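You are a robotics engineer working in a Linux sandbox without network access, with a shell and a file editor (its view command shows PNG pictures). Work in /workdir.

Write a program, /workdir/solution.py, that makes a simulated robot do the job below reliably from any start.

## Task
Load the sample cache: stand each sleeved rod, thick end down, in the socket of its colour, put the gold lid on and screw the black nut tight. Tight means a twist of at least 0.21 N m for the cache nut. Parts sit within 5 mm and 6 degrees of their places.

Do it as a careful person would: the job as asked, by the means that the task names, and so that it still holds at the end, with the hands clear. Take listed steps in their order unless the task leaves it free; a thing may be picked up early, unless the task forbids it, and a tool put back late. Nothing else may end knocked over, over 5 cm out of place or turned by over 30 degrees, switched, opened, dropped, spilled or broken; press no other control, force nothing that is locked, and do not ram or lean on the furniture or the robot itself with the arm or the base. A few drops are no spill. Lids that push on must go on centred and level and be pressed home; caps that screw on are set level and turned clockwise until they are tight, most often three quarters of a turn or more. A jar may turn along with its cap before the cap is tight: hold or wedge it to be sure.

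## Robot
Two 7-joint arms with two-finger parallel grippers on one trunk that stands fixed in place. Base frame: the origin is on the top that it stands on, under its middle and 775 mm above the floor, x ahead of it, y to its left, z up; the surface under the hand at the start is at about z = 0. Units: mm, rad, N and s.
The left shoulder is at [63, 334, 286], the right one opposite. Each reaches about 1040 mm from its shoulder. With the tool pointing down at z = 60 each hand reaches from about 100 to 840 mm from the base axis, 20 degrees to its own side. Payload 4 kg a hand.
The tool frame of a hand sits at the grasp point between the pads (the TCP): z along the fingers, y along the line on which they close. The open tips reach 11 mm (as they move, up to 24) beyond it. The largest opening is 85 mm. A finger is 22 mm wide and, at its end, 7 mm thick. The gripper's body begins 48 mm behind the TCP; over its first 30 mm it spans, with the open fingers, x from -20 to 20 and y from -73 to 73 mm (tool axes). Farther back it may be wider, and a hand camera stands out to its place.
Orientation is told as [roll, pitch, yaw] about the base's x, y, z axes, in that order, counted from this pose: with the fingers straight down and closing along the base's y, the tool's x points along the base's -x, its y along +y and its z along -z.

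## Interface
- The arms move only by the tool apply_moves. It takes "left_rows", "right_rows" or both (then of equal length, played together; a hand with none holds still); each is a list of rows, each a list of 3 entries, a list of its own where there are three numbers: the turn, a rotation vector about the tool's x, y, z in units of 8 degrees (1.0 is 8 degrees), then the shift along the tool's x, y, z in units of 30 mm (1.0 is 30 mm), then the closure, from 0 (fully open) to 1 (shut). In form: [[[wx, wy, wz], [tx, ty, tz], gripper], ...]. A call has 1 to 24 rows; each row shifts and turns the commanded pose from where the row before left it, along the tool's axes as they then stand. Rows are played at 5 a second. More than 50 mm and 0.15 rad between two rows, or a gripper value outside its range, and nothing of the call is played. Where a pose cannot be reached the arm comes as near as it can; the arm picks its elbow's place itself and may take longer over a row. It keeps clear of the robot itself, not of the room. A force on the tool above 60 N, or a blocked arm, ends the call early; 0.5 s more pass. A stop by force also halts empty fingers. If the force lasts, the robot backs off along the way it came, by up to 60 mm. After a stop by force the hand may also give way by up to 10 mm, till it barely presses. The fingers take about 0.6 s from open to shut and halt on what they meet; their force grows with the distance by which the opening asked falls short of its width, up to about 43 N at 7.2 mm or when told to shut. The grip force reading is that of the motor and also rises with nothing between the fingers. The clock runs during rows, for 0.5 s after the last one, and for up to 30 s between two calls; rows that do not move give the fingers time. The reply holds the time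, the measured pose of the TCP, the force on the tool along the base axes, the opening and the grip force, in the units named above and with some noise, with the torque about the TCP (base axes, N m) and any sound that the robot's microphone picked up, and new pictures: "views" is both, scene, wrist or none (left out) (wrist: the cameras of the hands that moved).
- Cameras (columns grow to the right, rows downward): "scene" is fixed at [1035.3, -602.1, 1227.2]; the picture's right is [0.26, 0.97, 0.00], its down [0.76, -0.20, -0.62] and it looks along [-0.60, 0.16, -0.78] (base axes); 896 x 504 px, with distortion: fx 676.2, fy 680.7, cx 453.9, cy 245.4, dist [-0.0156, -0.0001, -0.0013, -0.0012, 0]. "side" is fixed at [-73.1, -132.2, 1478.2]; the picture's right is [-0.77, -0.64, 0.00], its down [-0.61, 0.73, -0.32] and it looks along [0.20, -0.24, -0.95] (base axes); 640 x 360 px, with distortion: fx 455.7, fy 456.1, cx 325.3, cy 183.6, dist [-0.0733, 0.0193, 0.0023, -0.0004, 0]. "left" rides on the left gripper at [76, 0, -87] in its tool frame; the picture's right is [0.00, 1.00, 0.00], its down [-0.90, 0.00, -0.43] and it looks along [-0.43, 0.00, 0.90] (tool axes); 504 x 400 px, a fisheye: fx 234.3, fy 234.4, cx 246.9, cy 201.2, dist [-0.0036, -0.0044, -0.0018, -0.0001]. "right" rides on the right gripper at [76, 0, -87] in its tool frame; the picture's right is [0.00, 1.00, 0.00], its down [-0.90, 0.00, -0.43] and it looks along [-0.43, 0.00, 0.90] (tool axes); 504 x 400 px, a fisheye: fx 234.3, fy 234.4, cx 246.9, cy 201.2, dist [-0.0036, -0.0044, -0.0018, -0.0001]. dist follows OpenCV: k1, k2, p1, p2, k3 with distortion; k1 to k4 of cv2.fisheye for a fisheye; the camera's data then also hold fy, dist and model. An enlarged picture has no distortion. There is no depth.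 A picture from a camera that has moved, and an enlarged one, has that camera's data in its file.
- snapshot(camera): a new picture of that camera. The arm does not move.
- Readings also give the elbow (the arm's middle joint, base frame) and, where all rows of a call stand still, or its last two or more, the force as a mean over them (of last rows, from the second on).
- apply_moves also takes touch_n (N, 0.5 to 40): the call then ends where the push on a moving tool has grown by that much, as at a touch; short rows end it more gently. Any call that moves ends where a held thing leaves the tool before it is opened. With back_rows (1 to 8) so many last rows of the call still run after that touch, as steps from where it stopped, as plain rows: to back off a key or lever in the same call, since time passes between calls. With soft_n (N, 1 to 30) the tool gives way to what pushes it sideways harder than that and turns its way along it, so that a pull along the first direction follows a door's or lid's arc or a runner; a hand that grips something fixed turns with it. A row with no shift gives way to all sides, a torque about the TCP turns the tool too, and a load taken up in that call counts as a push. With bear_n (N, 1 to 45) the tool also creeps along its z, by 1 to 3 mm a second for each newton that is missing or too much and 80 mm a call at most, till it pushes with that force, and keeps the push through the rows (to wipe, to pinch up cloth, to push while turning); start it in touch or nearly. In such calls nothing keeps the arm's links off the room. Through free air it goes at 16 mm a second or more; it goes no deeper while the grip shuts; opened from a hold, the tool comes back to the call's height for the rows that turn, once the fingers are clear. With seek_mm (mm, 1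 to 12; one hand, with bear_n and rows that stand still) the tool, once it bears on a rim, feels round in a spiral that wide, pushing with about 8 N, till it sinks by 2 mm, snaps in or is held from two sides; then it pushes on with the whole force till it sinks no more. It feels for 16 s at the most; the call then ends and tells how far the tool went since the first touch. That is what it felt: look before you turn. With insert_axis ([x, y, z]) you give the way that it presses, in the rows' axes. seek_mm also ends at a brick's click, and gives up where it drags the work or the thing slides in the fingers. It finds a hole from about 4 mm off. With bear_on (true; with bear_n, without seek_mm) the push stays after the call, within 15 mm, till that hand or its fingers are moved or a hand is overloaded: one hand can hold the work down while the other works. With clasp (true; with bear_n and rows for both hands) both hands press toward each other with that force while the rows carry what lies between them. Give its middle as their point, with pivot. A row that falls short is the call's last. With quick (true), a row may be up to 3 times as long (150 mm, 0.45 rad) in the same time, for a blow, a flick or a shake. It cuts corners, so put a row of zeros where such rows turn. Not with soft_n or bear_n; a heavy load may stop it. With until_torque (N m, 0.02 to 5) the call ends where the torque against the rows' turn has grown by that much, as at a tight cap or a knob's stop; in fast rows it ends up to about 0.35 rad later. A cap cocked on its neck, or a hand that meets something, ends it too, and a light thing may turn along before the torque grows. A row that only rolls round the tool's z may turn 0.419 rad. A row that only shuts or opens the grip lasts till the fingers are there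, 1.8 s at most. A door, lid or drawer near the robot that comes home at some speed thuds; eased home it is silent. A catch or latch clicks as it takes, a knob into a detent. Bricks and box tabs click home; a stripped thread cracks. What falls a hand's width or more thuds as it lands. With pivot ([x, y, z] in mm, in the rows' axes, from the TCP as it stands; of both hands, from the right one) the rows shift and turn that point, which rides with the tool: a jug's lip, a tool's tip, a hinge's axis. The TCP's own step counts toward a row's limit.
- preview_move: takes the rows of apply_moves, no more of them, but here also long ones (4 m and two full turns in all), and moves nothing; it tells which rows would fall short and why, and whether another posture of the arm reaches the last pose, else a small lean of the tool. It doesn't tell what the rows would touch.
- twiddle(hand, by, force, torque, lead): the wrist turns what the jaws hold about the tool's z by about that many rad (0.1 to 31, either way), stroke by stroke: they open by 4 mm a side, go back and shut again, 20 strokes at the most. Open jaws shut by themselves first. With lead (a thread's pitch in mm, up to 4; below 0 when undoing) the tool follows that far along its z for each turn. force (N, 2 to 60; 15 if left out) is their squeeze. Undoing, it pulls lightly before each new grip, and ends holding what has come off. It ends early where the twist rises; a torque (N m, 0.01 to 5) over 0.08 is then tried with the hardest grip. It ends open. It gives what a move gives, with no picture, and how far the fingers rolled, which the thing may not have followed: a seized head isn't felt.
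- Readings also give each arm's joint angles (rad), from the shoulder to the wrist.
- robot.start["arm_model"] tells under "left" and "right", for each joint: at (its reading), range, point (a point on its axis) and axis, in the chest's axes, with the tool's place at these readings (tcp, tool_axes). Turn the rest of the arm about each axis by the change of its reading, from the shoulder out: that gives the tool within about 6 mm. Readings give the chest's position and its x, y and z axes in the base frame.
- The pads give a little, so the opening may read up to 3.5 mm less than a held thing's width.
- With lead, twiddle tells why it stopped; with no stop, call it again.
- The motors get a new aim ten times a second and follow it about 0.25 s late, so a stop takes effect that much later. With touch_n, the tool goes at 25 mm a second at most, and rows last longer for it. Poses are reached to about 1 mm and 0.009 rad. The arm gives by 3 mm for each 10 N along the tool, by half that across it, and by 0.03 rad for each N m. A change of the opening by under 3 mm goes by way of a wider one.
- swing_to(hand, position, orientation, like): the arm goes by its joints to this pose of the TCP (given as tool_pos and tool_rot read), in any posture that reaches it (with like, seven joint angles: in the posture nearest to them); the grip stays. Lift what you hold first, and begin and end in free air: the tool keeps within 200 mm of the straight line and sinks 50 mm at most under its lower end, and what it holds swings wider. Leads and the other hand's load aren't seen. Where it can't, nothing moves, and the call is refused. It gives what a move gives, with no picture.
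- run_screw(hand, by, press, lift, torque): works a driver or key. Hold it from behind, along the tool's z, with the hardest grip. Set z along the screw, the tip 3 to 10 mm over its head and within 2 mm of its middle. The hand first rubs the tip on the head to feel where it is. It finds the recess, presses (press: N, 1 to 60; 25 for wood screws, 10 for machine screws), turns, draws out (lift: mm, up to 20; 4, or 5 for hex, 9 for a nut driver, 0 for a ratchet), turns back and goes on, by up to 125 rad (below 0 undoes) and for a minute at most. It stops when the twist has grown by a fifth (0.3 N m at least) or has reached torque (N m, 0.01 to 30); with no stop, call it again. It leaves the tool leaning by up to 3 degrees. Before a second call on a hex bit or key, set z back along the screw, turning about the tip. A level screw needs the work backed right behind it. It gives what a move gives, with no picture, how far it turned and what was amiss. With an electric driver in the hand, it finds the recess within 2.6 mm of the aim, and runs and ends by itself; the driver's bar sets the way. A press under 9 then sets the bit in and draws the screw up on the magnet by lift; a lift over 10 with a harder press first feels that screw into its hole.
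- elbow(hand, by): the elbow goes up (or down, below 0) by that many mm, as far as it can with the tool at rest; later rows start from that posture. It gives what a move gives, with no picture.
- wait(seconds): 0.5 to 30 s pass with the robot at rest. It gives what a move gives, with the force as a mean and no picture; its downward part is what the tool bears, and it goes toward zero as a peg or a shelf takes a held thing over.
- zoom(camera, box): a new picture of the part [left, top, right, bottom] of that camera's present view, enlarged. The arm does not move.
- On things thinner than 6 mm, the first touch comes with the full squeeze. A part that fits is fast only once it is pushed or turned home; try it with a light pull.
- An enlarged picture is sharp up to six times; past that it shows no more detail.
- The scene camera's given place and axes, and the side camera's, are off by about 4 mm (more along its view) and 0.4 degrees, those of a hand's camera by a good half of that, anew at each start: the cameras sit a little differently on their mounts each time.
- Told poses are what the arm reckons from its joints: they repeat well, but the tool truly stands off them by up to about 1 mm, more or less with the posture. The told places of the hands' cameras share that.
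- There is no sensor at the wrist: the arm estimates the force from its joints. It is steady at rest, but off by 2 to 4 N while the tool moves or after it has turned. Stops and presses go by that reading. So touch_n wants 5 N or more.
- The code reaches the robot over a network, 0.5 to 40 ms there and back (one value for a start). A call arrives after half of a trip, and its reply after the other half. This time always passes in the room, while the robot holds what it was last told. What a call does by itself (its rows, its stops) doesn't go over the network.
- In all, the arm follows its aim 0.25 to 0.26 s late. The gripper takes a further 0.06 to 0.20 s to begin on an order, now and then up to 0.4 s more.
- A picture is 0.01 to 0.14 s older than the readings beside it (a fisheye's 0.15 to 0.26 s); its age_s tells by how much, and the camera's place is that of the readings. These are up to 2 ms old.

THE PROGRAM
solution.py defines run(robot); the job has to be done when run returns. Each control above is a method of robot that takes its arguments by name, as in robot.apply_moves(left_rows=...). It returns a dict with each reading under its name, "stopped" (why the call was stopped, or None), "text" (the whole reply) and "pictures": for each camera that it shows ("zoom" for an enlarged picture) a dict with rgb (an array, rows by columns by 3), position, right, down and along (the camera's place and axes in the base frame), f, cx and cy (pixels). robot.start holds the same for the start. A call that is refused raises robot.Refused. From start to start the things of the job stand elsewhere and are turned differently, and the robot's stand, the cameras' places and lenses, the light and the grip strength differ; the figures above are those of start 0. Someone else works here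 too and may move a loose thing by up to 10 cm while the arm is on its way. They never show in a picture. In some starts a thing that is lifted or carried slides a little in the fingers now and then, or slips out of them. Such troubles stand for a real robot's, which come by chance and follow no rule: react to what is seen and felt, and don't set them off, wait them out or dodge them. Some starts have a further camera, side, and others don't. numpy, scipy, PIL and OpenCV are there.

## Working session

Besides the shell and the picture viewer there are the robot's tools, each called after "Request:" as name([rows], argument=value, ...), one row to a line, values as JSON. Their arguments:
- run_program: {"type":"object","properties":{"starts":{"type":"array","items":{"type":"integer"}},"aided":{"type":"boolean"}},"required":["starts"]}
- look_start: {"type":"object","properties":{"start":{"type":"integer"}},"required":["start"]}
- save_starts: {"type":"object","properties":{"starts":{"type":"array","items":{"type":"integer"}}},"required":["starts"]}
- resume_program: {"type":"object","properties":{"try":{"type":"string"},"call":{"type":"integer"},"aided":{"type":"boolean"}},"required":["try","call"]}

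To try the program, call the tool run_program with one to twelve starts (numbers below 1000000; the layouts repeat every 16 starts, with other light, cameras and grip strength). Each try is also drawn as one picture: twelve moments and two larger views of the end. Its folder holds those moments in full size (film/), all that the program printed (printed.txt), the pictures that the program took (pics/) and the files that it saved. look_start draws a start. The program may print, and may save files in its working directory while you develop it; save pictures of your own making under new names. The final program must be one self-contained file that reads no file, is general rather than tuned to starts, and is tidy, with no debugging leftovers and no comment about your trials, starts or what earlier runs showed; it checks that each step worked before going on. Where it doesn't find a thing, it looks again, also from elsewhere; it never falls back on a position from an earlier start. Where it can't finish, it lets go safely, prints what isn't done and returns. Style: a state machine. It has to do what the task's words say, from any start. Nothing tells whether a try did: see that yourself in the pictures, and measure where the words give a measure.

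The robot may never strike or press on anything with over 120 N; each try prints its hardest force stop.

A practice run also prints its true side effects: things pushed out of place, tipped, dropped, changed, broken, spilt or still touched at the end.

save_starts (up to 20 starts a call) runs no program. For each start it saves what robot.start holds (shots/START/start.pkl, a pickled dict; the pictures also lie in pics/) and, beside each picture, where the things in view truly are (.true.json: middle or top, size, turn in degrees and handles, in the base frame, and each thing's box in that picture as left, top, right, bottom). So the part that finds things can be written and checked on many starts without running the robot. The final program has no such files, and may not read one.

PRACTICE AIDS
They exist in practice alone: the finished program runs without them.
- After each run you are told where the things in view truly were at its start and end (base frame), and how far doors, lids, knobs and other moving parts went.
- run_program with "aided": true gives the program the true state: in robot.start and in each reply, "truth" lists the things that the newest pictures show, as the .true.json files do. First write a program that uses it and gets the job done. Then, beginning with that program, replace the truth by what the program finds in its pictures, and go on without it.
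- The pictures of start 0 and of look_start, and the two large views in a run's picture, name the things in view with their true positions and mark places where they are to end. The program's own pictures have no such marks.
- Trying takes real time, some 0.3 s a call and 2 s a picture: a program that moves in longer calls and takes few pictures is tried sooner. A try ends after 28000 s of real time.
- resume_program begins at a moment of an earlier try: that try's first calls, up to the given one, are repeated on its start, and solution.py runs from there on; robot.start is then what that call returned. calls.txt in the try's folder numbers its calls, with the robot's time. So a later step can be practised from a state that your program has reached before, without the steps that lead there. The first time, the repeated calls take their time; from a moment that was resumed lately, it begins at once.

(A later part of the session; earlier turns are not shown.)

View /workdir/pics/m0.png

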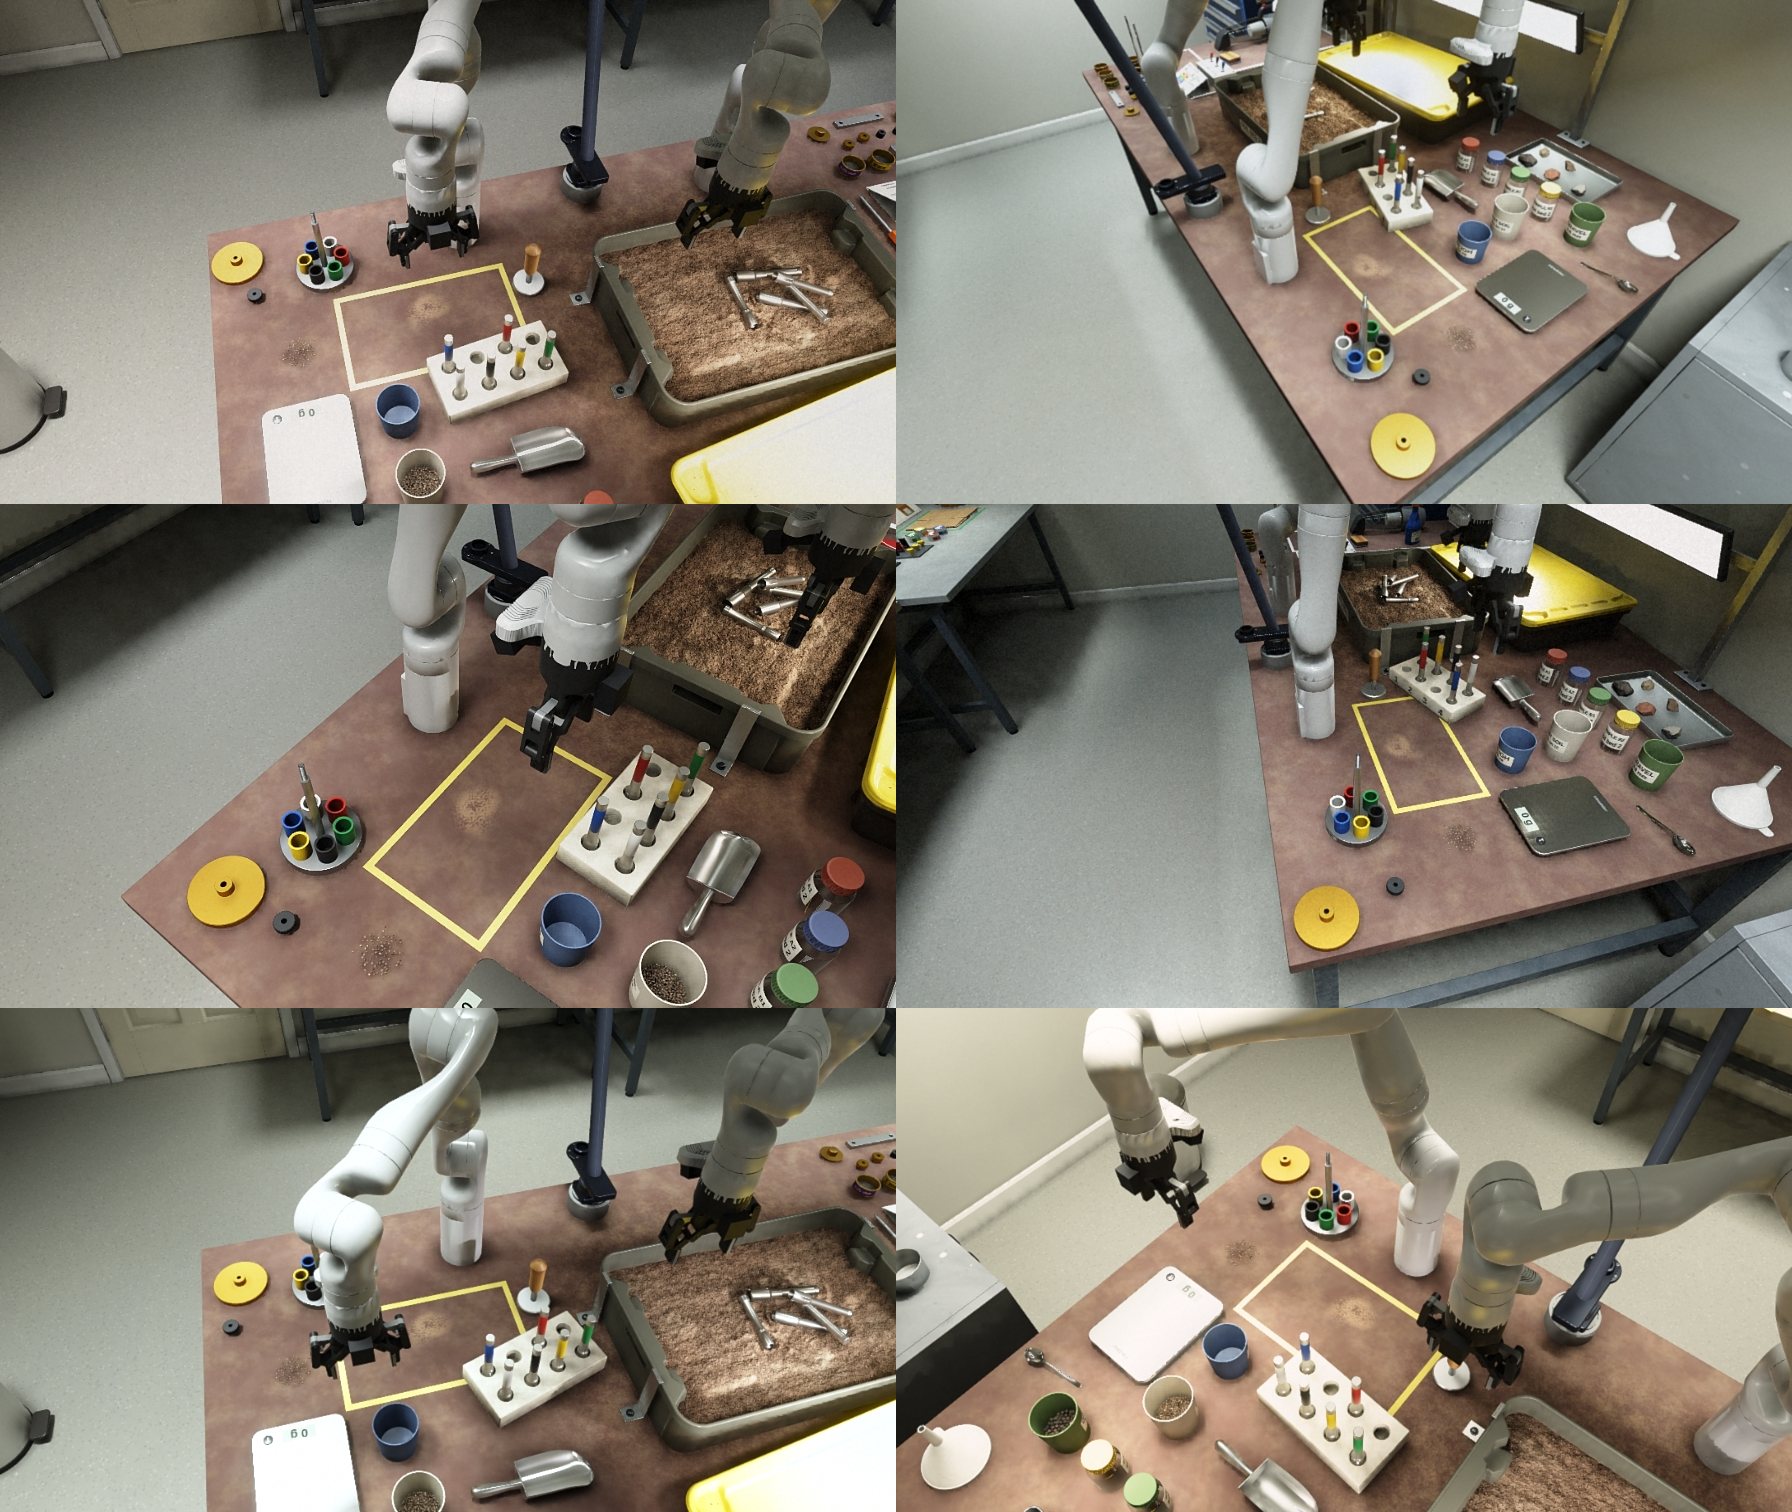

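```bash
cd /workdir; python3 -c "
from PIL import Image
W=Image.new('RGB',(597*3,336*4))
for i in range(12):
    W.paste(Image.open(f'shots/{6+i}/pics/000_scene.png').resize((597,336),Image.LANCZOS),((i%3)*597,(i//3)*336))
W.save(f'pics/m1.png')
"
cat > solution.py <<'E'
import numpy as np, pickle
from scipy.spatial.transform import Rotation as Rot
R0=np.diag([-1.,1,-1])
def run(robot):
    st=robot.start
    for i,b in enumerate([[270,240,400,380],[180,340,320,440],[540,220,730,410]]):
        r=robot.zoom(camera='scene',box=b)
        print({k:(v if k!='rgb' else v.shape) for k,v in r['pictures']['zoom'].items()}, r['text'])
        print(r.get('truth'))
    r=robot.zoom(camera='right',box=[230,130,400,260])
    print({k:(v if k!='rgb' else v.shape) for k,v in r['pictures']['zoom'].items()}, r['text'])
    print([m for m in dir(robot) if not m.startswith('_')])
E
```

```text
(no output)
```

View /workdir/pics/m1.png

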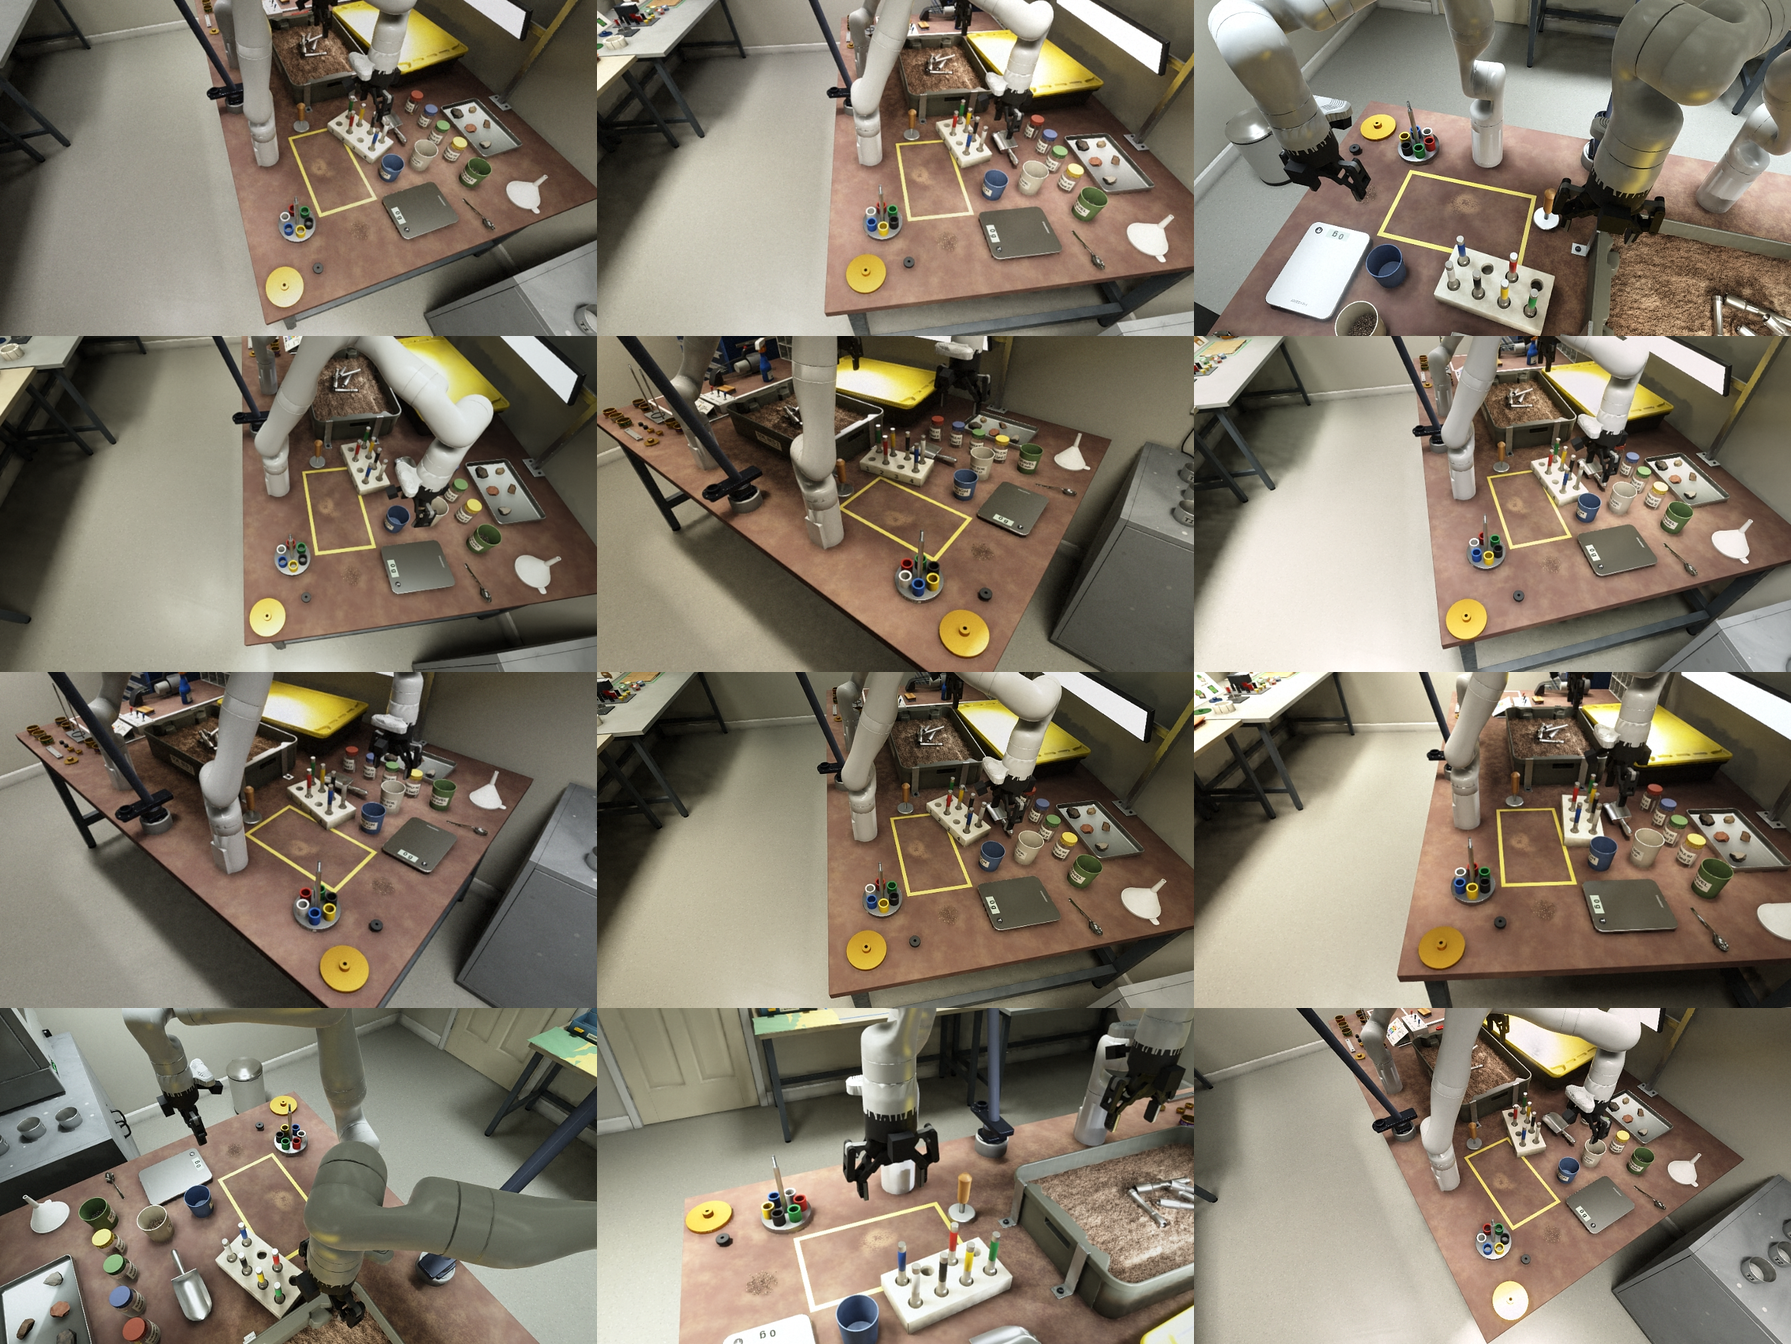

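Request:
run_program(starts=[2], aided=true)

```text
start 2: the program ran to its end; ended at 0 s after 4 calls; force stops 0; side effects: none; picture: runs/002_start2/film.png
truly, at the start (base frame, mm): sleeved rod middle [501.0, -301.0, 80.0], turned 156.0 degrees; sleeved rod middle [497.0, -361.0, 80.0], turned -154.0 degrees; sleeved rod middle [505.0, -241.0, 80.0], turned 106.0 degrees; sleeved rod middle [441.0, -297.0, 80.0], turned -44.0 degrees; sleeved rod middle [493.0, -420.0, 80.0], turned -104.0 degrees; sleeved rod middle [433.0, -417.0, 80.0], turned 56.0 degrees; cache lid middle [36.0, -797.0, 14.0], turned -99.0 degrees; cache nut middle [144.0, -781.0, 9.0], turned -123.0 degrees; weighing cup middle [480.0, -560.0, 40.0], turned -90.0 degrees; jar lid middle [750.0, -280.0, 89.0], turned -102.0 degrees; rod rack middle [469.0, -329.0, 21.0], turned -94.0 degrees; soil cup middle [620.0, -550.0, 48.0], turned -90.0 degrees; sample jar middle [750.0, -280.0, 47.0], turned -102.0 degrees; soil scoop middle [610.0, -350.0, 21.0], turned -90.0 degrees; soil tamper middle [240.0, -220.0, 68.0], turned -90.0 degrees; bench scale middle [510.0, -730.0, 9.0], turned -90.0 degrees
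truly, at the end (base frame, mm): sleeved rod middle [501.0, -301.0, 80.0], turned 156.0 degrees; sleeved rod middle [497.0, -361.0, 80.0], turned -154.0 degrees; sleeved rod middle [505.0, -241.0, 80.0], turned 106.0 degrees; sleeved rod middle [441.0, -297.0, 80.0], turned -44.0 degrees; sleeved rod middle [493.0, -420.0, 80.0], turned -104.0 degrees; sleeved rod middle [433.0, -417.0, 80.0], turned 56.0 degrees; cache lid middle [36.0, -797.0, 14.0], turned -99.0 degrees; cache nut middle [144.0, -781.0, 9.0], turned -123.0 degrees; weighing cup middle [480.0, -560.0, 40.0], turned -90.0 degrees; jar lid middle [750.0, -280.0, 89.0], turned -102.0 degrees; rod rack middle [469.0, -329.0, 21.0], turned -94.0 degrees; soil cup middle [620.0, -550.0, 48.0], turned -90.0 degrees; sample jar middle [750.0, -280.0, 47.0], turned -102.0 degrees; soil scoop middle [610.0, -350.0, 21.0], turned -90.0 degrees; soil tamper middle [240.0, -220.0, 68.0], turned -90.0 degrees; bench scale middle [510.0, -730.0, 9.0], turned -90.0 degrees
4.0], 'yaw': 156.0, 'tilt': 0, 'foot_top_z': [8.0, 152.0]}, {'name': 'sleeved rod', 'centre': [497.0, -361.0, 80.0], 'size': [23.0, 23.0, 144.0], 'yaw': -154.0, 'tilt': 0, 'foot_top_z': [8.0, 152.0]}, {'name': 'sleeved rod', 'centre': [505.0, -241.0, 80.0], 'size': [23.0, 23.0, 144.0], 'yaw': 106.0, 'tilt': 0, 'foot_top_z': [8.0, 152.0]}, {'name': 'sleeved rod', 'centre': [441.0, -297.0, 80.0], 'size': [23.0, 23.0, 144.0], 'yaw': -44.0, 'tilt': 0, 'foot_top_z': [8.0, 152.0]}, {'name': 'sleeved rod', 'centre': [493.0, -420.0, 80.0], 'size': [23.0, 23.0, 144.0], 'yaw': -104.0, 'tilt': 0, 'foot_top_z': [8.0, 152.0]}, {'name': 'sleeved rod', 'centre': [433.0, -417.0, 80.0], 'size': [23.0, 23.0, 144.0], 'yaw': 56.0, 'tilt': 0, 'foot_top_z': [8.0, 152.0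]}, {'name': 'cache lid', 'centre': [36.0, -797.0, 14.0], 'size': [114.0, 114.0, 27.0], 'yaw': -99.0, 'tilt': 0, 'foot_top_z': [0.0, 27.0]}, {'name': 'cache nut', 'centre': [144.0, -781.0, 9.0], 'size': [32.0, 32.0, 17.0], 'yaw': -123.0, 'tilt': 0, 'foot_top_z': [0.0, 17.0]}, {'name': 'weighing cup', 'centre': [480.0, -560.0, 40.0], 'size': [80.0, 78.0, 80.0], 'yaw': -90.0, 'tilt': 0, 'foot_top_z': [0.0, 80.0]}, {'name': 'jar lid', 'centre': [750.0, -280.0, 89.0], 'size': [51.0, 51.0, 15.0], 'yaw': -102.0, 'tilt': 0, 'foot_top_z': [82.0, 97.0]}, {'name': 'rod rack', 'centre': [469.0, -329.0, 21.0], 'size': [250.0, 130.0, 42.0], 'yaw': -94.0, 'tilt': 0, 'foot_top_z': [0.0, 42.0]}, {'name': 'soil cup', 'centre': [620.0, -550.0, 48.0], 'size': [84.0, 82.0, 95.0], 'yaw': -90.0, 'tilt': 0, 'foot_top_z': [0.0, 95.0]}, {'name': 'sample jar', 'centre': [750.0, -280.0, 47.0], 'size': [60.0, 60.0, 93.0], 'yaw': -102.0, 'tilt': 0, 'foot_top_z': [0.0, 93.0]}, {'name': 'soil scoop', 'centre': [610.0, -350.0, 21.0], 'size': [219.0, 75.0, 41.0], 'yaw': -90.0, 'tilt': 0, 'foot_top_z': [0.0, 41.0], 'handles': [[611.0, -416.0, 25.0]]}, {'name': 'soil tamper', 'centre': [240.0, -220.0, 68.0], 'size': [70.0, 70.0, 135.0], 'yaw': -90.0, 'tilt': 0, 'foot_top_z': [0.0, 135.0]}, {'name': 'bench scale', 'centre': [510.0, -730.0, 9.0], 'size': [170.0, 220.0, 18.0], 'yaw': -90.0, 'tilt': 0, 'foot_top_z': [0.0, 18.0]}]
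{'position': array([ 318.5, -505.1,  433.8]), 'right': array([-0.0016,  1.    ,  0.0016]), 'down': array([9.022e-01, 7.000e-04, 4.313e-01]), 'along': array([ 0.4313,  0.0022, -0.9022]), 'f': 576.2, 'cx': 42.7, 'cy': 271.7, 'age_s': 0.164, 'rgb': (504, 504, 3)} 2.46 times; it has an f, cx and cy of its own
['Refused', 'start']
```

```bash
cd /workdir; ls -R runs | head -50; cat runs/002_start2/calls.txt; python3 -c "
from PIL import Image
import glob
fs=sorted(glob.glob('runs/002_start2/pics/*zoom*.png'))
ims=[Image.open(f) for f in fs]
print([i.size for i in ims])
W=Image.new('RGB',(1600,1400))
for i,im in enumerate(ims):
    im.thumbnail((800,700)); W.paste(im,((i%2)*800,(i//2)*700))
W.save('pics/z.png')
"
```

```text
runs:
002_start2

runs/002_start2:
calls.txt
film
film.png
pics
printed.txt
solution.py

runs/002_start2/film:
00_0s.png
01_0s.png
02_0s.png
03_0s.png
04_0s.png
05_0s.png
06_0s.png
07_0s.png
08_0s.png
09_0s.png
10_0s.png
11_0s.png

runs/002_start2/pics:
000_left.json
000_left.png
000_right.json
000_right.png
000_scene.json
000_scene.png
000_side.json
000_side.png
001_zoom.json
001_zoom.png
002_zoom.json
002_zoom.png
003_zoom.json
003_zoom.png
004_zoom.json
004_zoom.png
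1 0.1 s zoom
2 0.1 s zoom
3 0.2 s zoom
4 0.2 s zoom
[(896, 506), (896, 506), (896, 506), (504, 504)]
```

View /workdir/pics/z.png

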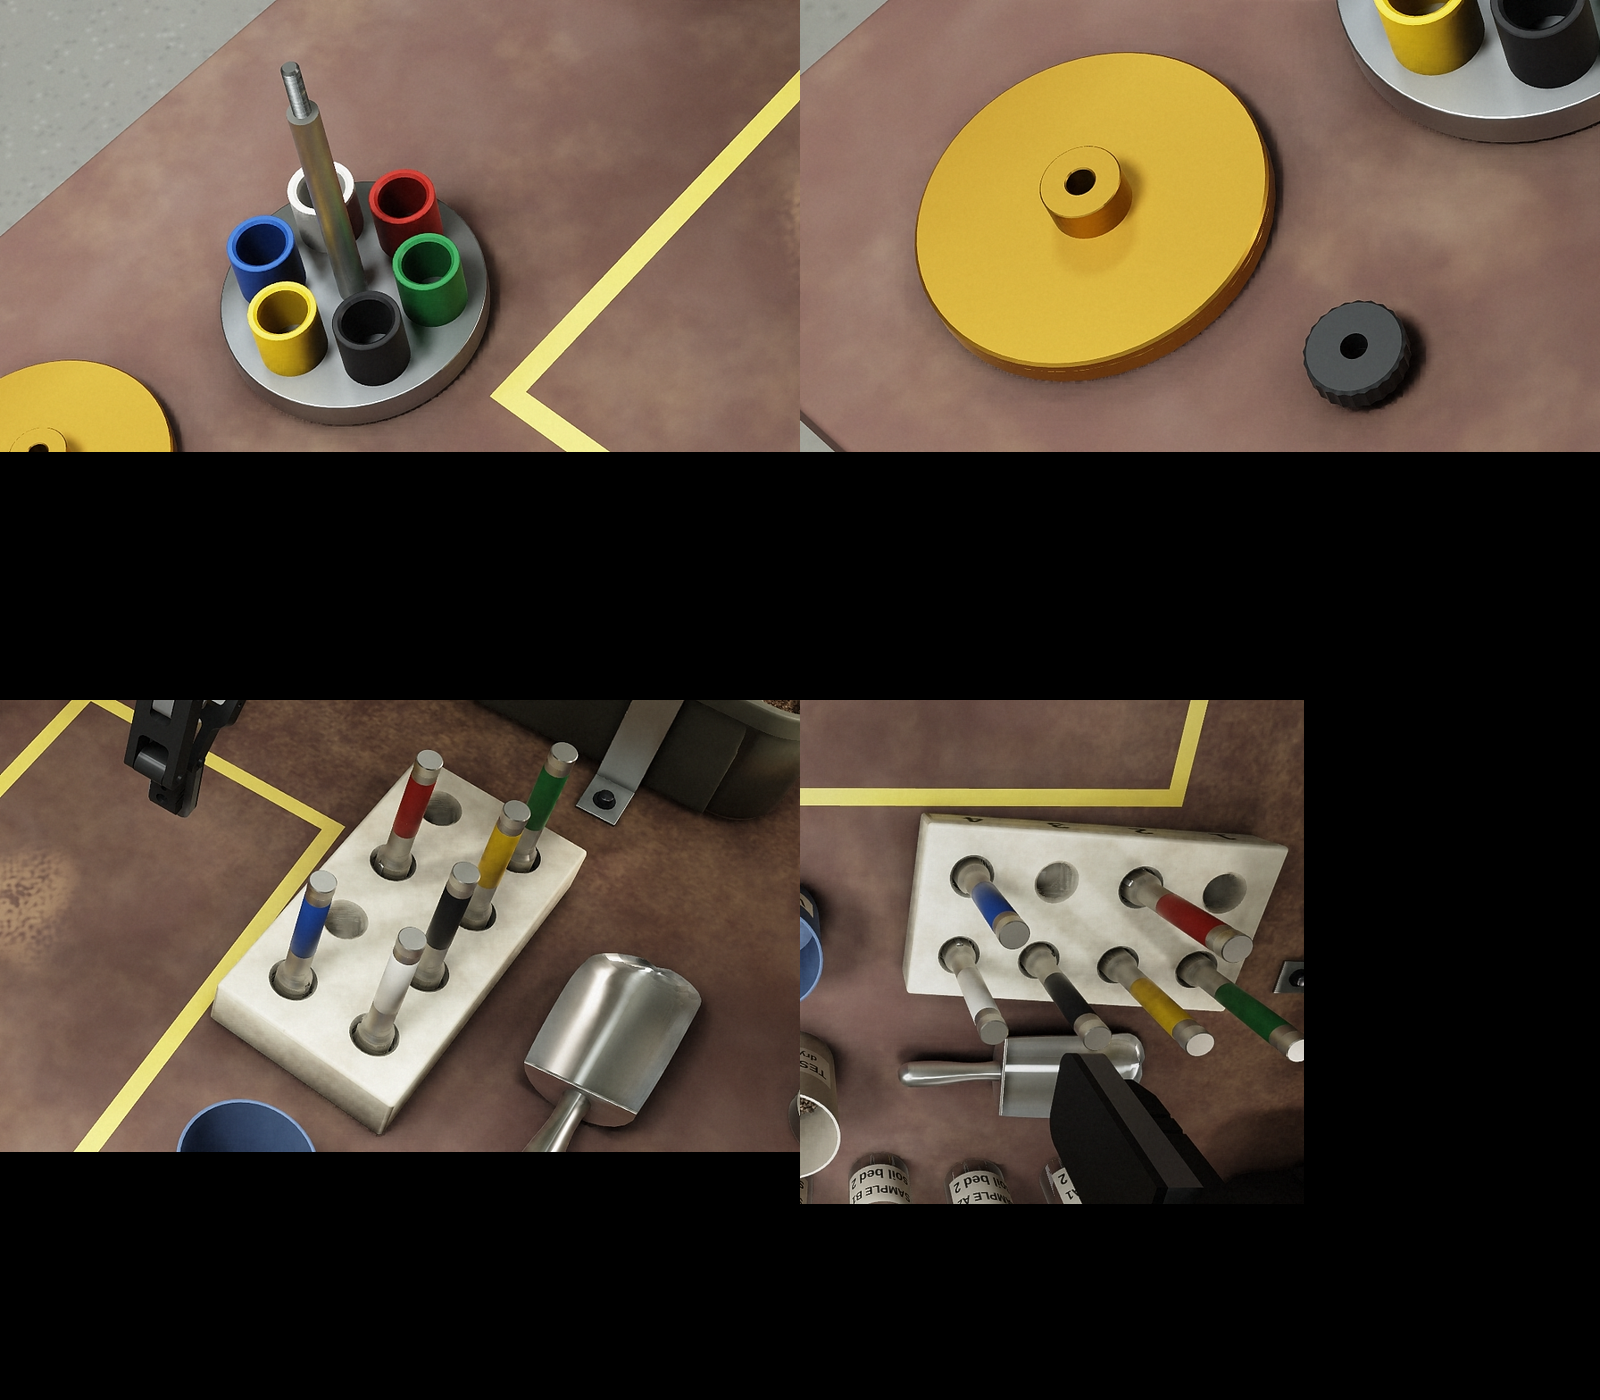

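```bash
cd /workdir; df -h . | tail -1; mkdir -p dev; cat > dev/base.py <<'E'
import numpy as np, pickle, cv2, time
from scipy.spatial.transform import Rotation as Rot
R0=np.diag([-1.,1,-1])
def rot_of(rpy): return Rot.from_euler('xyz',rpy).as_matrix()@R0
def down(yaw): return rot_of([0,0,yaw])
def project(p,P):
    P=np.atleast_2d(P)-p['position']
    x,y,z=P@p['right'],P@p['down'],P@p['along']
    m=p.get('model'); fy=p.get('fy',p['f'])
    if m=='fisheye':
        r=np.hypot(x,y)+1e-12; t=np.arctan2(r,z); k=p['dist']
        td=t*(1+k[0]*t**2+k[1]*t**4+k[2]*t**6+k[3]*t**8); a,b=td*x/r,td*y/r
    else:
        a,b=x/z,y/z
        if m=='radial':
            k1,k2,p1,p2,k3=p['dist']; r2=a*a+b*b; g=1+k1*r2+k2*r2**2+k3*r2**3
            a,b=a*g+2*p1*a*b+p2*(r2+2*a*a),b*g+p1*(r2+2*b*b)+2*p2*a*b
    return np.stack([p['cx']+p['f']*a,p['cy']+fy*b],-1)
class Arm:
    def __init__(s,robot):
        s.robot=robot; s.last=robot.start; s.grip=0.; s.log=[]
        s.pic0=dict(robot.start['pictures'])
        if 'right' in s.pic0:
            p=s.pic0['right']; R=s.R
            s.mount=(R.T@(p['position']-s.p),R.T@np.array([p['right'],p['down'],p['along']]).T)
    @property
    def p(s): return np.array(s.last['right_tool_pos'])
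    @property
    def R(s): return rot_of(s.last['right_tool_rot'])
    def show(s,tag=''):
        r=s.last
        print(tag,'t',r['time_s'],r['right_tool_pos'],r['right_tool_rot'],'F',r['right_contact_force'],'T',r['right_torque'],'w',r['right_grip_width'],r['right_grip_force'],'q',r['right_joint angles'],r['stopped'])
    def rows(s,p,R,step=40,turn=0.14):
        p0,Ra=s.p,s.R
        w=Rot.from_matrix(Ra.T@R).as_rotvec(); d=np.asarray(p,float)-p0
        n=int(max(1,np.ceil(np.linalg.norm(d)/step),np.ceil(np.linalg.norm(w)/turn)))
        out=[]
        for i in range(n):
            Ri=Ra@Rot.from_rotvec(w*i/n).as_matrix()
            out.append([(w/n/np.radians(8)).tolist(),(Ri.T@d/n/30).tolist(),s.grip])
        return out
    def move(s,p,R=None,step=40,turn=0.14,tag='',**kw):
        R=s.R if R is None else R
        while True:
            rows=s.rows(p,R,step,turn)
            s.last=s.robot.apply_moves(right_rows=rows[:24],**kw)
            if len(rows)<=24 or s.last['stopped']: break
        s.show(f'{tag} ->{np.round(p,1)}')
        return s.last
    def setgrip(s,g):
        s.grip=g; s.last=s.robot.apply_moves(right_rows=[[[0,0,0],[0,0,0],g]]); s.show(f'grip {g}')
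    def cam(s):
        c=dict(s.pic0['right']); A=s.R@s.mount[1]
        c.update(position=s.p+s.R@s.mount[0],right=A[:,0],down=A[:,1],along=A[:,2]); return c
    def zoom(s,cam,P,rad,tag=''):
        c=s.cam() if cam=='right' else s.pic0[cam]
        u=project(c,np.array(P,float))[0]; h=rad*c['f']/np.linalg.norm(np.array(P)-c['position'])
        H,W=c['rgb'].shape[:2]
        box=[max(0,u[0]-h),max(0,u[1]-h),min(W,u[0]+h),min(H,u[1]+h)]
        try: r=s.robot.zoom(camera=cam,box=[int(round(v)) for v in box])
        except s.robot.Refused as e:
            print('refused',e,box); return
        z=r['pictures']['zoom']; print('zoom',tag,cam,np.round(box),z['f'],z['cx'],z['cy'],z['along'],c['along'])
        s.log.append((tag,cam,z,s.p,s.R)); return z
    def snap(s,cam='right',tag=''):
        r=s.robot.snapshot(camera=cam); z=r['pictures'][cam]; s.log.append((tag,cam,z,s.p,s.R)); return r
    def save(s): pickle.dump(s.log,open('log.pkl','wb'))
E
cat > dev/e1.py <<'E'
def run(robot):
    a=Arm(robot); a.show()
    print(a.mount)
    C=np.array([85,-645,0.])
    a.move([250,-600,330],down(0))
    for yaw in [-45,45,135,225]:
        y=np.radians(yaw); R=down(y)
        a.move(C+[0,0,260]-R[:,0]*40,R)
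        r=a.snap(tag=f'y{yaw}')
        print([t for t in r['truth'] if 'cache' in t['name']])
        a.zoom('right',C+[0,0,60],100,tag=f'y{yaw}')
        a.zoom('right',C+[0,0,190],30,tag=f'y{yaw}')
        a.zoom('scene',a.p+[0,0,60],150,tag='hand')
    a.zoom('right',[36,-797,10],90,'lid')
    a.zoom('right',[144,-781,10],50,'nut')
    for g in [0.3,0.5,0.6,0.7,0.8,0.9,1.0,0]:
        a.setgrip(g)
    print(a.last['text'])
    print(robot.preview_move(right_rows=[[[0,0,-20],[0,0,0],0]])['text'])
    a.save()
E
cat dev/base.py dev/e1.py > solution.py
cat > dev/mont.py <<'E'
import sys,glob
from PIL import Image, ImageDraw
def mont(fs,out,cols=4,w=450,h=450):
    rows=(len(fs)+cols-1)//cols
    W=Image.new('RGB',(cols*w,rows*h))
    for i,f in enumerate(fs):
        im=Image.open(f).convert('RGB') if isinstance(f,str) else Image.fromarray(f)
        s=min(w/im.size[0],h/im.size[1]); im=im.resize((int(im.size[0]*s),int(im.size[1]*s)),Image.LANCZOS)
        if isinstance(f,str): ImageDraw.Draw(im).text((3,3),f.split('/')[-1],fill=(0,255,255))
        W.paste(im,((i%cols)*w,(i//cols)*h))
    W.save(out)
if __name__=='__main__':
    cols,w,h=map(int,sys.argv[1:4]); mont(sys.argv[4:],'/workdir/pics/z.png',cols,w,h)
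E
```

```text
/dev/vda        252G  1.5G   80G   2% /
```

Request:
run_program(starts=[2], aided=true)

```text
start 2: the program ran to its end; ended at 22 s after 32 calls; force stops 0; side effects: none; picture: runs/003_start2/film.png
truly, at the start (base frame, mm): sleeved rod middle [501.0, -301.0, 80.0], turned 156.0 degrees; sleeved rod middle [497.0, -361.0, 80.0], turned -154.0 degrees; sleeved rod middle [505.0, -241.0, 80.0], turned 106.0 degrees; sleeved rod middle [441.0, -297.0, 80.0], turned -44.0 degrees; sleeved rod middle [493.0, -420.0, 80.0], turned -104.0 degrees; sleeved rod middle [433.0, -417.0, 80.0], turned 56.0 degrees; cache lid middle [36.0, -797.0, 14.0], turned -99.0 degrees; cache nut middle [144.0, -781.0, 9.0], turned -123.0 degrees; weighing cup middle [480.0, -560.0, 40.0], turned -90.0 degrees; jar lid middle [750.0, -280.0, 89.0], turned -102.0 degrees; rod rack middle [469.0, -329.0, 21.0], turned -94.0 degrees; soil cup middle [620.0, -550.0, 48.0], turned -90.0 degrees; sample jar middle [750.0, -280.0, 47.0], turned -102.0 degrees; soil scoop middle [610.0, -350.0, 21.0], turned -90.0 degrees; soil tamper middle [240.0, -220.0, 68.0], turned -90.0 degrees; bench scale middle [510.0, -730.0, 9.0], turned -90.0 degrees
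truly, at the end (base frame, mm): sleeved rod middle [501.0, -301.0, 80.0], turned 156.0 degrees; sleeved rod middle [497.0, -361.0, 80.0], turned -154.0 degrees; sleeved rod middle [505.0, -241.0, 80.0], turned 106.0 degrees; sleeved rod middle [441.0, -297.0, 80.0], turned -44.0 degrees; sleeved rod middle [493.0, -420.0, 80.0], turned -104.0 degrees; sleeved rod middle [433.0, -417.0, 80.0], turned 56.0 degrees; cache lid middle [36.0, -797.0, 14.0], turned -99.0 degrees; cache nut middle [144.0, -781.0, 9.0], turned -123.0 degrees; sample cache middle [85.0, -645.0, 98.0], turned -90.0 degrees; jar lid middle [750.0, -280.0, 89.0], turned -102.0 degrees; rod rack middle [469.0, -329.0, 21.0], turned -94.0 degrees; sample jar middle [750.0, -280.0, 47.0], turned -102.0 degrees; soil scoop middle [610.0, -350.0, 21.0], turned -90.0 degrees; soil tamper middle [240.0, -220.0, 68.0], turned -90.0 degrees; jar lid middle [758.0, -375.0, 89.0], turned -94.0 degrees
truly, parts that move: bench scale tare button slides from 0 (shut) to 2 (open) mm: -0 at the start, -0 to -0 on the way, -0 at the end
ut right [303. 129. 366. 192.] 1503.5 -367.6 545.8 [-0.3031 -0.3082 -0.9017] [-0.30291838 -0.31040755 -0.90109865]
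grip 0.3 t 15.3 [57.2, -673.1, 259.8] [0.004, -0.003, -2.352] F [2.1, 2.1, -0.6] T [0.04, 0.56, -0.07] w 60.0 0.1 q [-0.878, 0.159, 0.819, 1.894, -0.127, 1.138, 2.532] None
grip 0.5 t 16.2 [57.2, -673.1, 259.7] [0.004, -0.003, -2.352] F [2.4, 2.1, -0.5] T [0.04, 0.59, -0.06] w 42.0 0.0 q [-0.878, 0.159, 0.819, 1.894, -0.127, 1.138, 2.532] None
grip 0.6 t 17.2 [57.2, -673.1, 259.7] [0.004, -0.003, -2.352] F [2.4, 2.1, -0.4] T [0.09, 0.57, -0.12] w 34.0 0.0 q [-0.878, 0.159, 0.819, 1.894, -0.127, 1.138, 2.532] None
grip 0.7 t 18.1 [57.2, -673.1, 259.7] [0.004, -0.003, -2.352] F [2.0, 2.2, -0.2] T [0.06, 0.56, -0.12] w 25.2 0.0 q [-0.878, 0.159, 0.819, 1.894, -0.127, 1.138, 2.532] None
grip 0.8 t 19.0 [57.2, -673.1, 259.6] [0.004, -0.003, -2.352] F [1.9, 2.4, -0.3] T [0.02, 0.58, -0.11] w 17.2 0.1 q [-0.878, 0.159, 0.819, 1.894, -0.127, 1.138, 2.532] None
grip 0.9 t 19.9 [57.2, -673.1, 259.6] [0.004, -0.003, -2.352] F [1.8, 2.6, -0.1] T [-0.03, 0.52, -0.17] w 8.4 0.1 q [-0.878, 0.159, 0.819, 1.894, -0.127, 1.138, 2.532] None
grip 1.0 t 20.8 [57.4, -673.3, 260.6] [0.004, -0.003, -2.352] F [2.6, 2.1, 0.0] T [0.01, 0.75, -0.25] w 0.0 28.8 q [-0.878, 0.157, 0.819, 1.892, -0.126, 1.14, 2.531] None
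grip 0 t 22.3 [57.4, -673.3, 260.5] [0.004, -0.003, -2.352] F [2.7, 2.4, 0.0] T [-0.06, 0.75, -0.21] w 85.2 0.1 q [-0.878, 0.157, 0.819, 1.892, -0.126, 1.14, 2.531] None
time_s: 22.3
left_tool_pos: [539.5, -64.3, 285.2]
left_tool_rot: [0.0, 0.0, 0.0]
left_contact_force: [0.6, -1.2, 0.3]
left_mean force: [0.64, -1.03, 0.25]
left_torque: [0.14, 0.04, 0.09]
left_grip_width: 85.2
left_grip_force: 0.1
left_joint angles: [0.707, 0.817, 0.066, 0.688, -0.049, 1.639, 2.477]
left_elbow: [297.2, 134.9, 573.9]
right_tool_pos: [57.4, -673.3, 260.5]
right_tool_rot: [0.004, -0.003, -2.352]
right_contact_force: [2.7, 2.4, 0.0]
right_mean force: [2.78, 2.44, 0.07]
right_torque: [-0.06, 0.75, -0.21]
right_grip_width: 85.2
right_grip_force: 0.1
right_joint angles: [-0.878, 0.157, 0.819, 1.892, -0.126, 1.14, 2.531]
right_elbow: [99.0, -389.0, 700.9]
right joints allow a turn about the tool's z of: [6.283, -0.524]
chest position: [-0.1, 0.0, 285.9]
chest axes: [[1.0, 0.0, 0.0], [0.0, 1.0, 0.0], [0.0, 0.0, 1.0]]
right hand would fall short: row 1 (row 1: joint 6, 7 at its end (1 is at the shoulder); short by 1.0 mm and 0.716 rad; another posture of the arm reaches the last pose)
```

```bash
cd /workdir; head -32 runs/003_start2/printed.txt | cut -c1-260; ls runs/003_start2 runs/003_start2/pics | grep -v json | tr '\n' ' '; python3 dev/mont.py 4 450 400 $(ls runs/003_start2/pics/*.png | grep -v 000_ | head -16)
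```

```text
 t 0.0 [394.2, -505.6, 346.6] [0.0, 0.0, 0.002] F [0.0, 0.0, 0.0] T [0.0, 0.0, 0.0] w 85.2 0.1 q [-0.005, 0.166, 0.585, 1.573, -0.093, 1.433, -2.545] None
(array([ 75.7990484,   0.5515991, -87.2      ]), array([[-5.00001667e-04, -9.02399395e-01, -4.31003338e-01],
       [ 1.00000100e+00, -1.20480000e-03,  1.23799637e-03],
       [-1.50000000e-03, -4.31000000e-01,  9.02400000e-01]]))
 ->[ 250 -600  330] t 1.7 [249.7, -600.0, 330.2] [0.002, -0.002, 0.0] F [1.0, 0.7, 0.2] T [-0.14, 0.09, -0.05] w 85.2 0.1 q [-0.257, 0.047, 0.752, 1.749, -0.035, 1.36, -2.126] None
 ->[ 113.3 -673.3  260. ] t 4.2 [113.2, -673.1, 260.1] [-0.005, 0.004, -0.787] F [-2.2, -0.3, -1.4] T [0.04, -0.5, -0.01] w 85.2 0.1 q [-0.576, 0.201, 1.004, 1.881, -0.178, 1.155, -2.285] None
[{'name': 'cache lid', 'centre': [36.0, -797.0, 14.0], 'size': [114.0, 114.0, 27.0], 'yaw': -99.0, 'tilt': 0, 'foot_top_z': [0.0, 27.0]}, {'name': 'cache nut', 'centre': [144.0, -781.0, 9.0], 'size': [32.0, 32.0, 17.0], 'yaw': -123.0, 'tilt': 0, 'foot_top_z': 
zoom y-45 right [166.  46. 328. 207.] 584.4 251.5 485.5 [ 0.2992 -0.3052 -0.904 ] [ 0.29940734 -0.30500565 -0.9041117 ]
zoom y-45 right [203. 106. 290. 193.] 1256.1 254.0 547.8 [ 0.2991 -0.3053 -0.904 ] [ 0.29940734 -0.30500565 -0.9041117 ]
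zoom hand scene [158.  98. 406. 346.] 1384.6 800.5 300.0 [-0.3784  0.4992 -0.7795] [-0.3784  0.4992 -0.7795]
 ->[ 113.3 -616.7  260. ] t 8.0 [113.3, -616.8, 260.2] [-0.006, 0.002, 0.791] F [1.6, -0.2, -1.4] T [0.17, 0.11, -0.06] w 85.2 0.1 q [-0.592, -0.005, 0.813, 2.025, 0.002, 1.115, -0.948] None
[{'name': 'cache lid', 'centre': [36.0, -797.0, 14.0], 'size': [114.0, 114.0, 27.0], 'yaw': -99.0, 'tilt': 0, 'foot_top_z': [0.0, 27.0]}, {'name': 'cache nut', 'centre': [144.0, -781.0, 9.0], 'size': [32.0, 32.0, 17.0], 'yaw': -123.0, 'tilt': 0, 'foot_top_z': 
zoom y45 right [166.  45. 328. 207.] 582.9 251.5 487.1 [ 0.3065  0.3027 -0.9025] [ 0.30475341  0.30224736 -0.90325139]
zoom y45 right [203. 106. 290. 193.] 1256.1 254.0 547.8 [ 0.3064  0.3027 -0.9025] [ 0.30475341  0.30224736 -0.90325139]
zoom hand scene [195.  73. 437. 315.] 1419.7 737.7 359.7 [-0.3784  0.4992 -0.7795] [-0.3784  0.4992 -0.7795]
 ->[  56.7 -616.7  260. ] t 11.0 [56.1, -616.7, 260.0] [-0.005, -0.005, 2.353] F [3.5, 1.8, -0.2] T [0.02, 0.75, -0.25] w 85.2 0.0 q [-0.667, -0.014, 0.929, 2.03, 0.012, 1.127, 0.799] None
[{'name': 'cache lid', 'centre': [36.0, -797.0, 14.0], 'size': [114.0, 114.0, 27.0], 'yaw': -99.0, 'tilt': 0, 'foot_top_z': [0.0, 27.0]}, {'name': 'cache nut', 'centre': [144.0, -781.0, 9.0], 'size': [32.0, 32.0, 17.0], 'yaw': -123.0, 'tilt': 0, 'foot_top_z': 
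zoom y135 right [165.  44. 328. 206.] 577.7 253.2 488.6 [-0.303   0.3138 -0.8998] [-0.30464424  0.31124185 -0.90022862]
zoom y135 right [202. 104. 289. 192.] 1238.6 260.2 552.8 [-0.3029  0.3139 -0.8998] [-0.30464424  0.31124185 -0.90022862]
zoom hand scene [167.  57. 399. 290.] 1474.2 820.9 408.3 [-0.3784  0.4992 -0.7795] [-0.3784  0.4992 -0.7795]
 ->[  56.7 -673.3  260. ] t 14.0 [57.2, -673.1, 259.7] [0.002, -0.003, -2.351] F [2.3, 2.1, -0.4] T [0.0, 0.52, -0.14] w 85.2 0.0 q [-0.88, 0.159, 0.817, 1.894, -0.127, 1.138, 2.534] None
[{'name': 'cache lid', 'centre': [36.0, -797.0, 14.0], 'size': [114.0, 114.0, 27.0], 'yaw': -99.0, 'tilt': 0, 'foot_top_z': [0.0, 27.0]}, {'name': 'cache nut', 'centre': [144.0, -781.0, 9.0], 'size': [32.0, 32.0, 17.0], 'yaw': -123.0, 'tilt': 0, 'foot_top_z': 
zoom y225 right [165.  45. 327. 207.] 583.3 254.9 487.5 [-0.3027 -0.3083 -0.9018] [-0.30291838 -0.31040755 -0.90109865]
zoom y225 right [202. 106. 289. 193.] 1256.1 260.3 547.8 [-0.3029 -0.3083 -0.9018] [-0.30291838 -0.31040755 -0.90109865]
zoom hand scene [130.  82. 368. 320.] 1441.9 885.7 346.5 [-0.3784  0.4992 -0.7795] [-0.3784  0.4992 -0.7795]
zoom lid right [235. 156. 344. 265.] 997.9 51.9 207.1 [-0.303  -0.3082 -0.9017] [-0.30291838 -0.31040755 -0.90109865]
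zoom nut right [303. 129. 366. 192.] 1503.5 -367.6 545.8 [-0.3031 -0.3082 -0.9017] [-0.30291838 -0.31040755 -0.90109865]
grip 0.3 t 15.3 [57.2, -673.1, 259.8] [0.004, -0.003, -2.352] F [2.1, 2.1, -0.6] T [0.04, 0.56, -0.07] w 60.0 0.1 q [-0.878, 0.159, 0.819, 1.894, -0.127, 1.138, 2.532] None
grip 0.5 t 16.2 [57.2, -673.1, 259.7] [0.004, -0.003, -2.352] F [2.4, 2.1, -0.5] T [0.04, 0.59, -0.06] w 42.0 0.0 q [-0.878, 0.159, 0.819, 1.894, -0.127, 1.138, 2.532] None
grip 0.6 t 17.2 [57.2, -673.1, 259.7] [0.004, -0.003, -2.352] F [2.4, 2.1, -0.4] T [0.09, 0.57, -0.12] w 34.0 0.0 q [-0.878, 0.159, 0.819, 1.894, -0.127, 1.138, 2.532] None
grip 0.7 t 18.1 [57.2, -673.1, 259.7] [0.004, -0.003, -2.352] F [2.0, 2.2, -0.2] T [0.06, 0.56, -0.12] w 25.2 0.0 q [-0.878, 0.159, 0.819, 1.894, -0.127, 1.138, 2.532] None
grip 0.8 t 19.0 [57.2, -673.1, 259.6] [0.004, -0.003, -2.352] F [1.9, 2.4, -0.3] T [0.02, 0.58, -0.11] w 17.2 0.1 q [-0.878, 0.159, 0.819, 1.894, -0.127, 1.138, 2.532] None
runs/003_start2: calls.txt film film.png log.pkl pics printed.txt solution.py  runs/003_start2/pics: 000_left.png 000_right.png 000_scene.png 000_side.png 003_right.png 004_zoom.png 005_zoom.png 006_zoom.png 009_right.png 010_zoom.png 011_zoom.png 012_zoom.png 014_right.png 015_zoom.png 016_zoom.png 017_zoom.png 020_right.png 021_zoom.png 022_zoom.png 023_zoom.png 024_zoom.png 025_zoom.png 
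```

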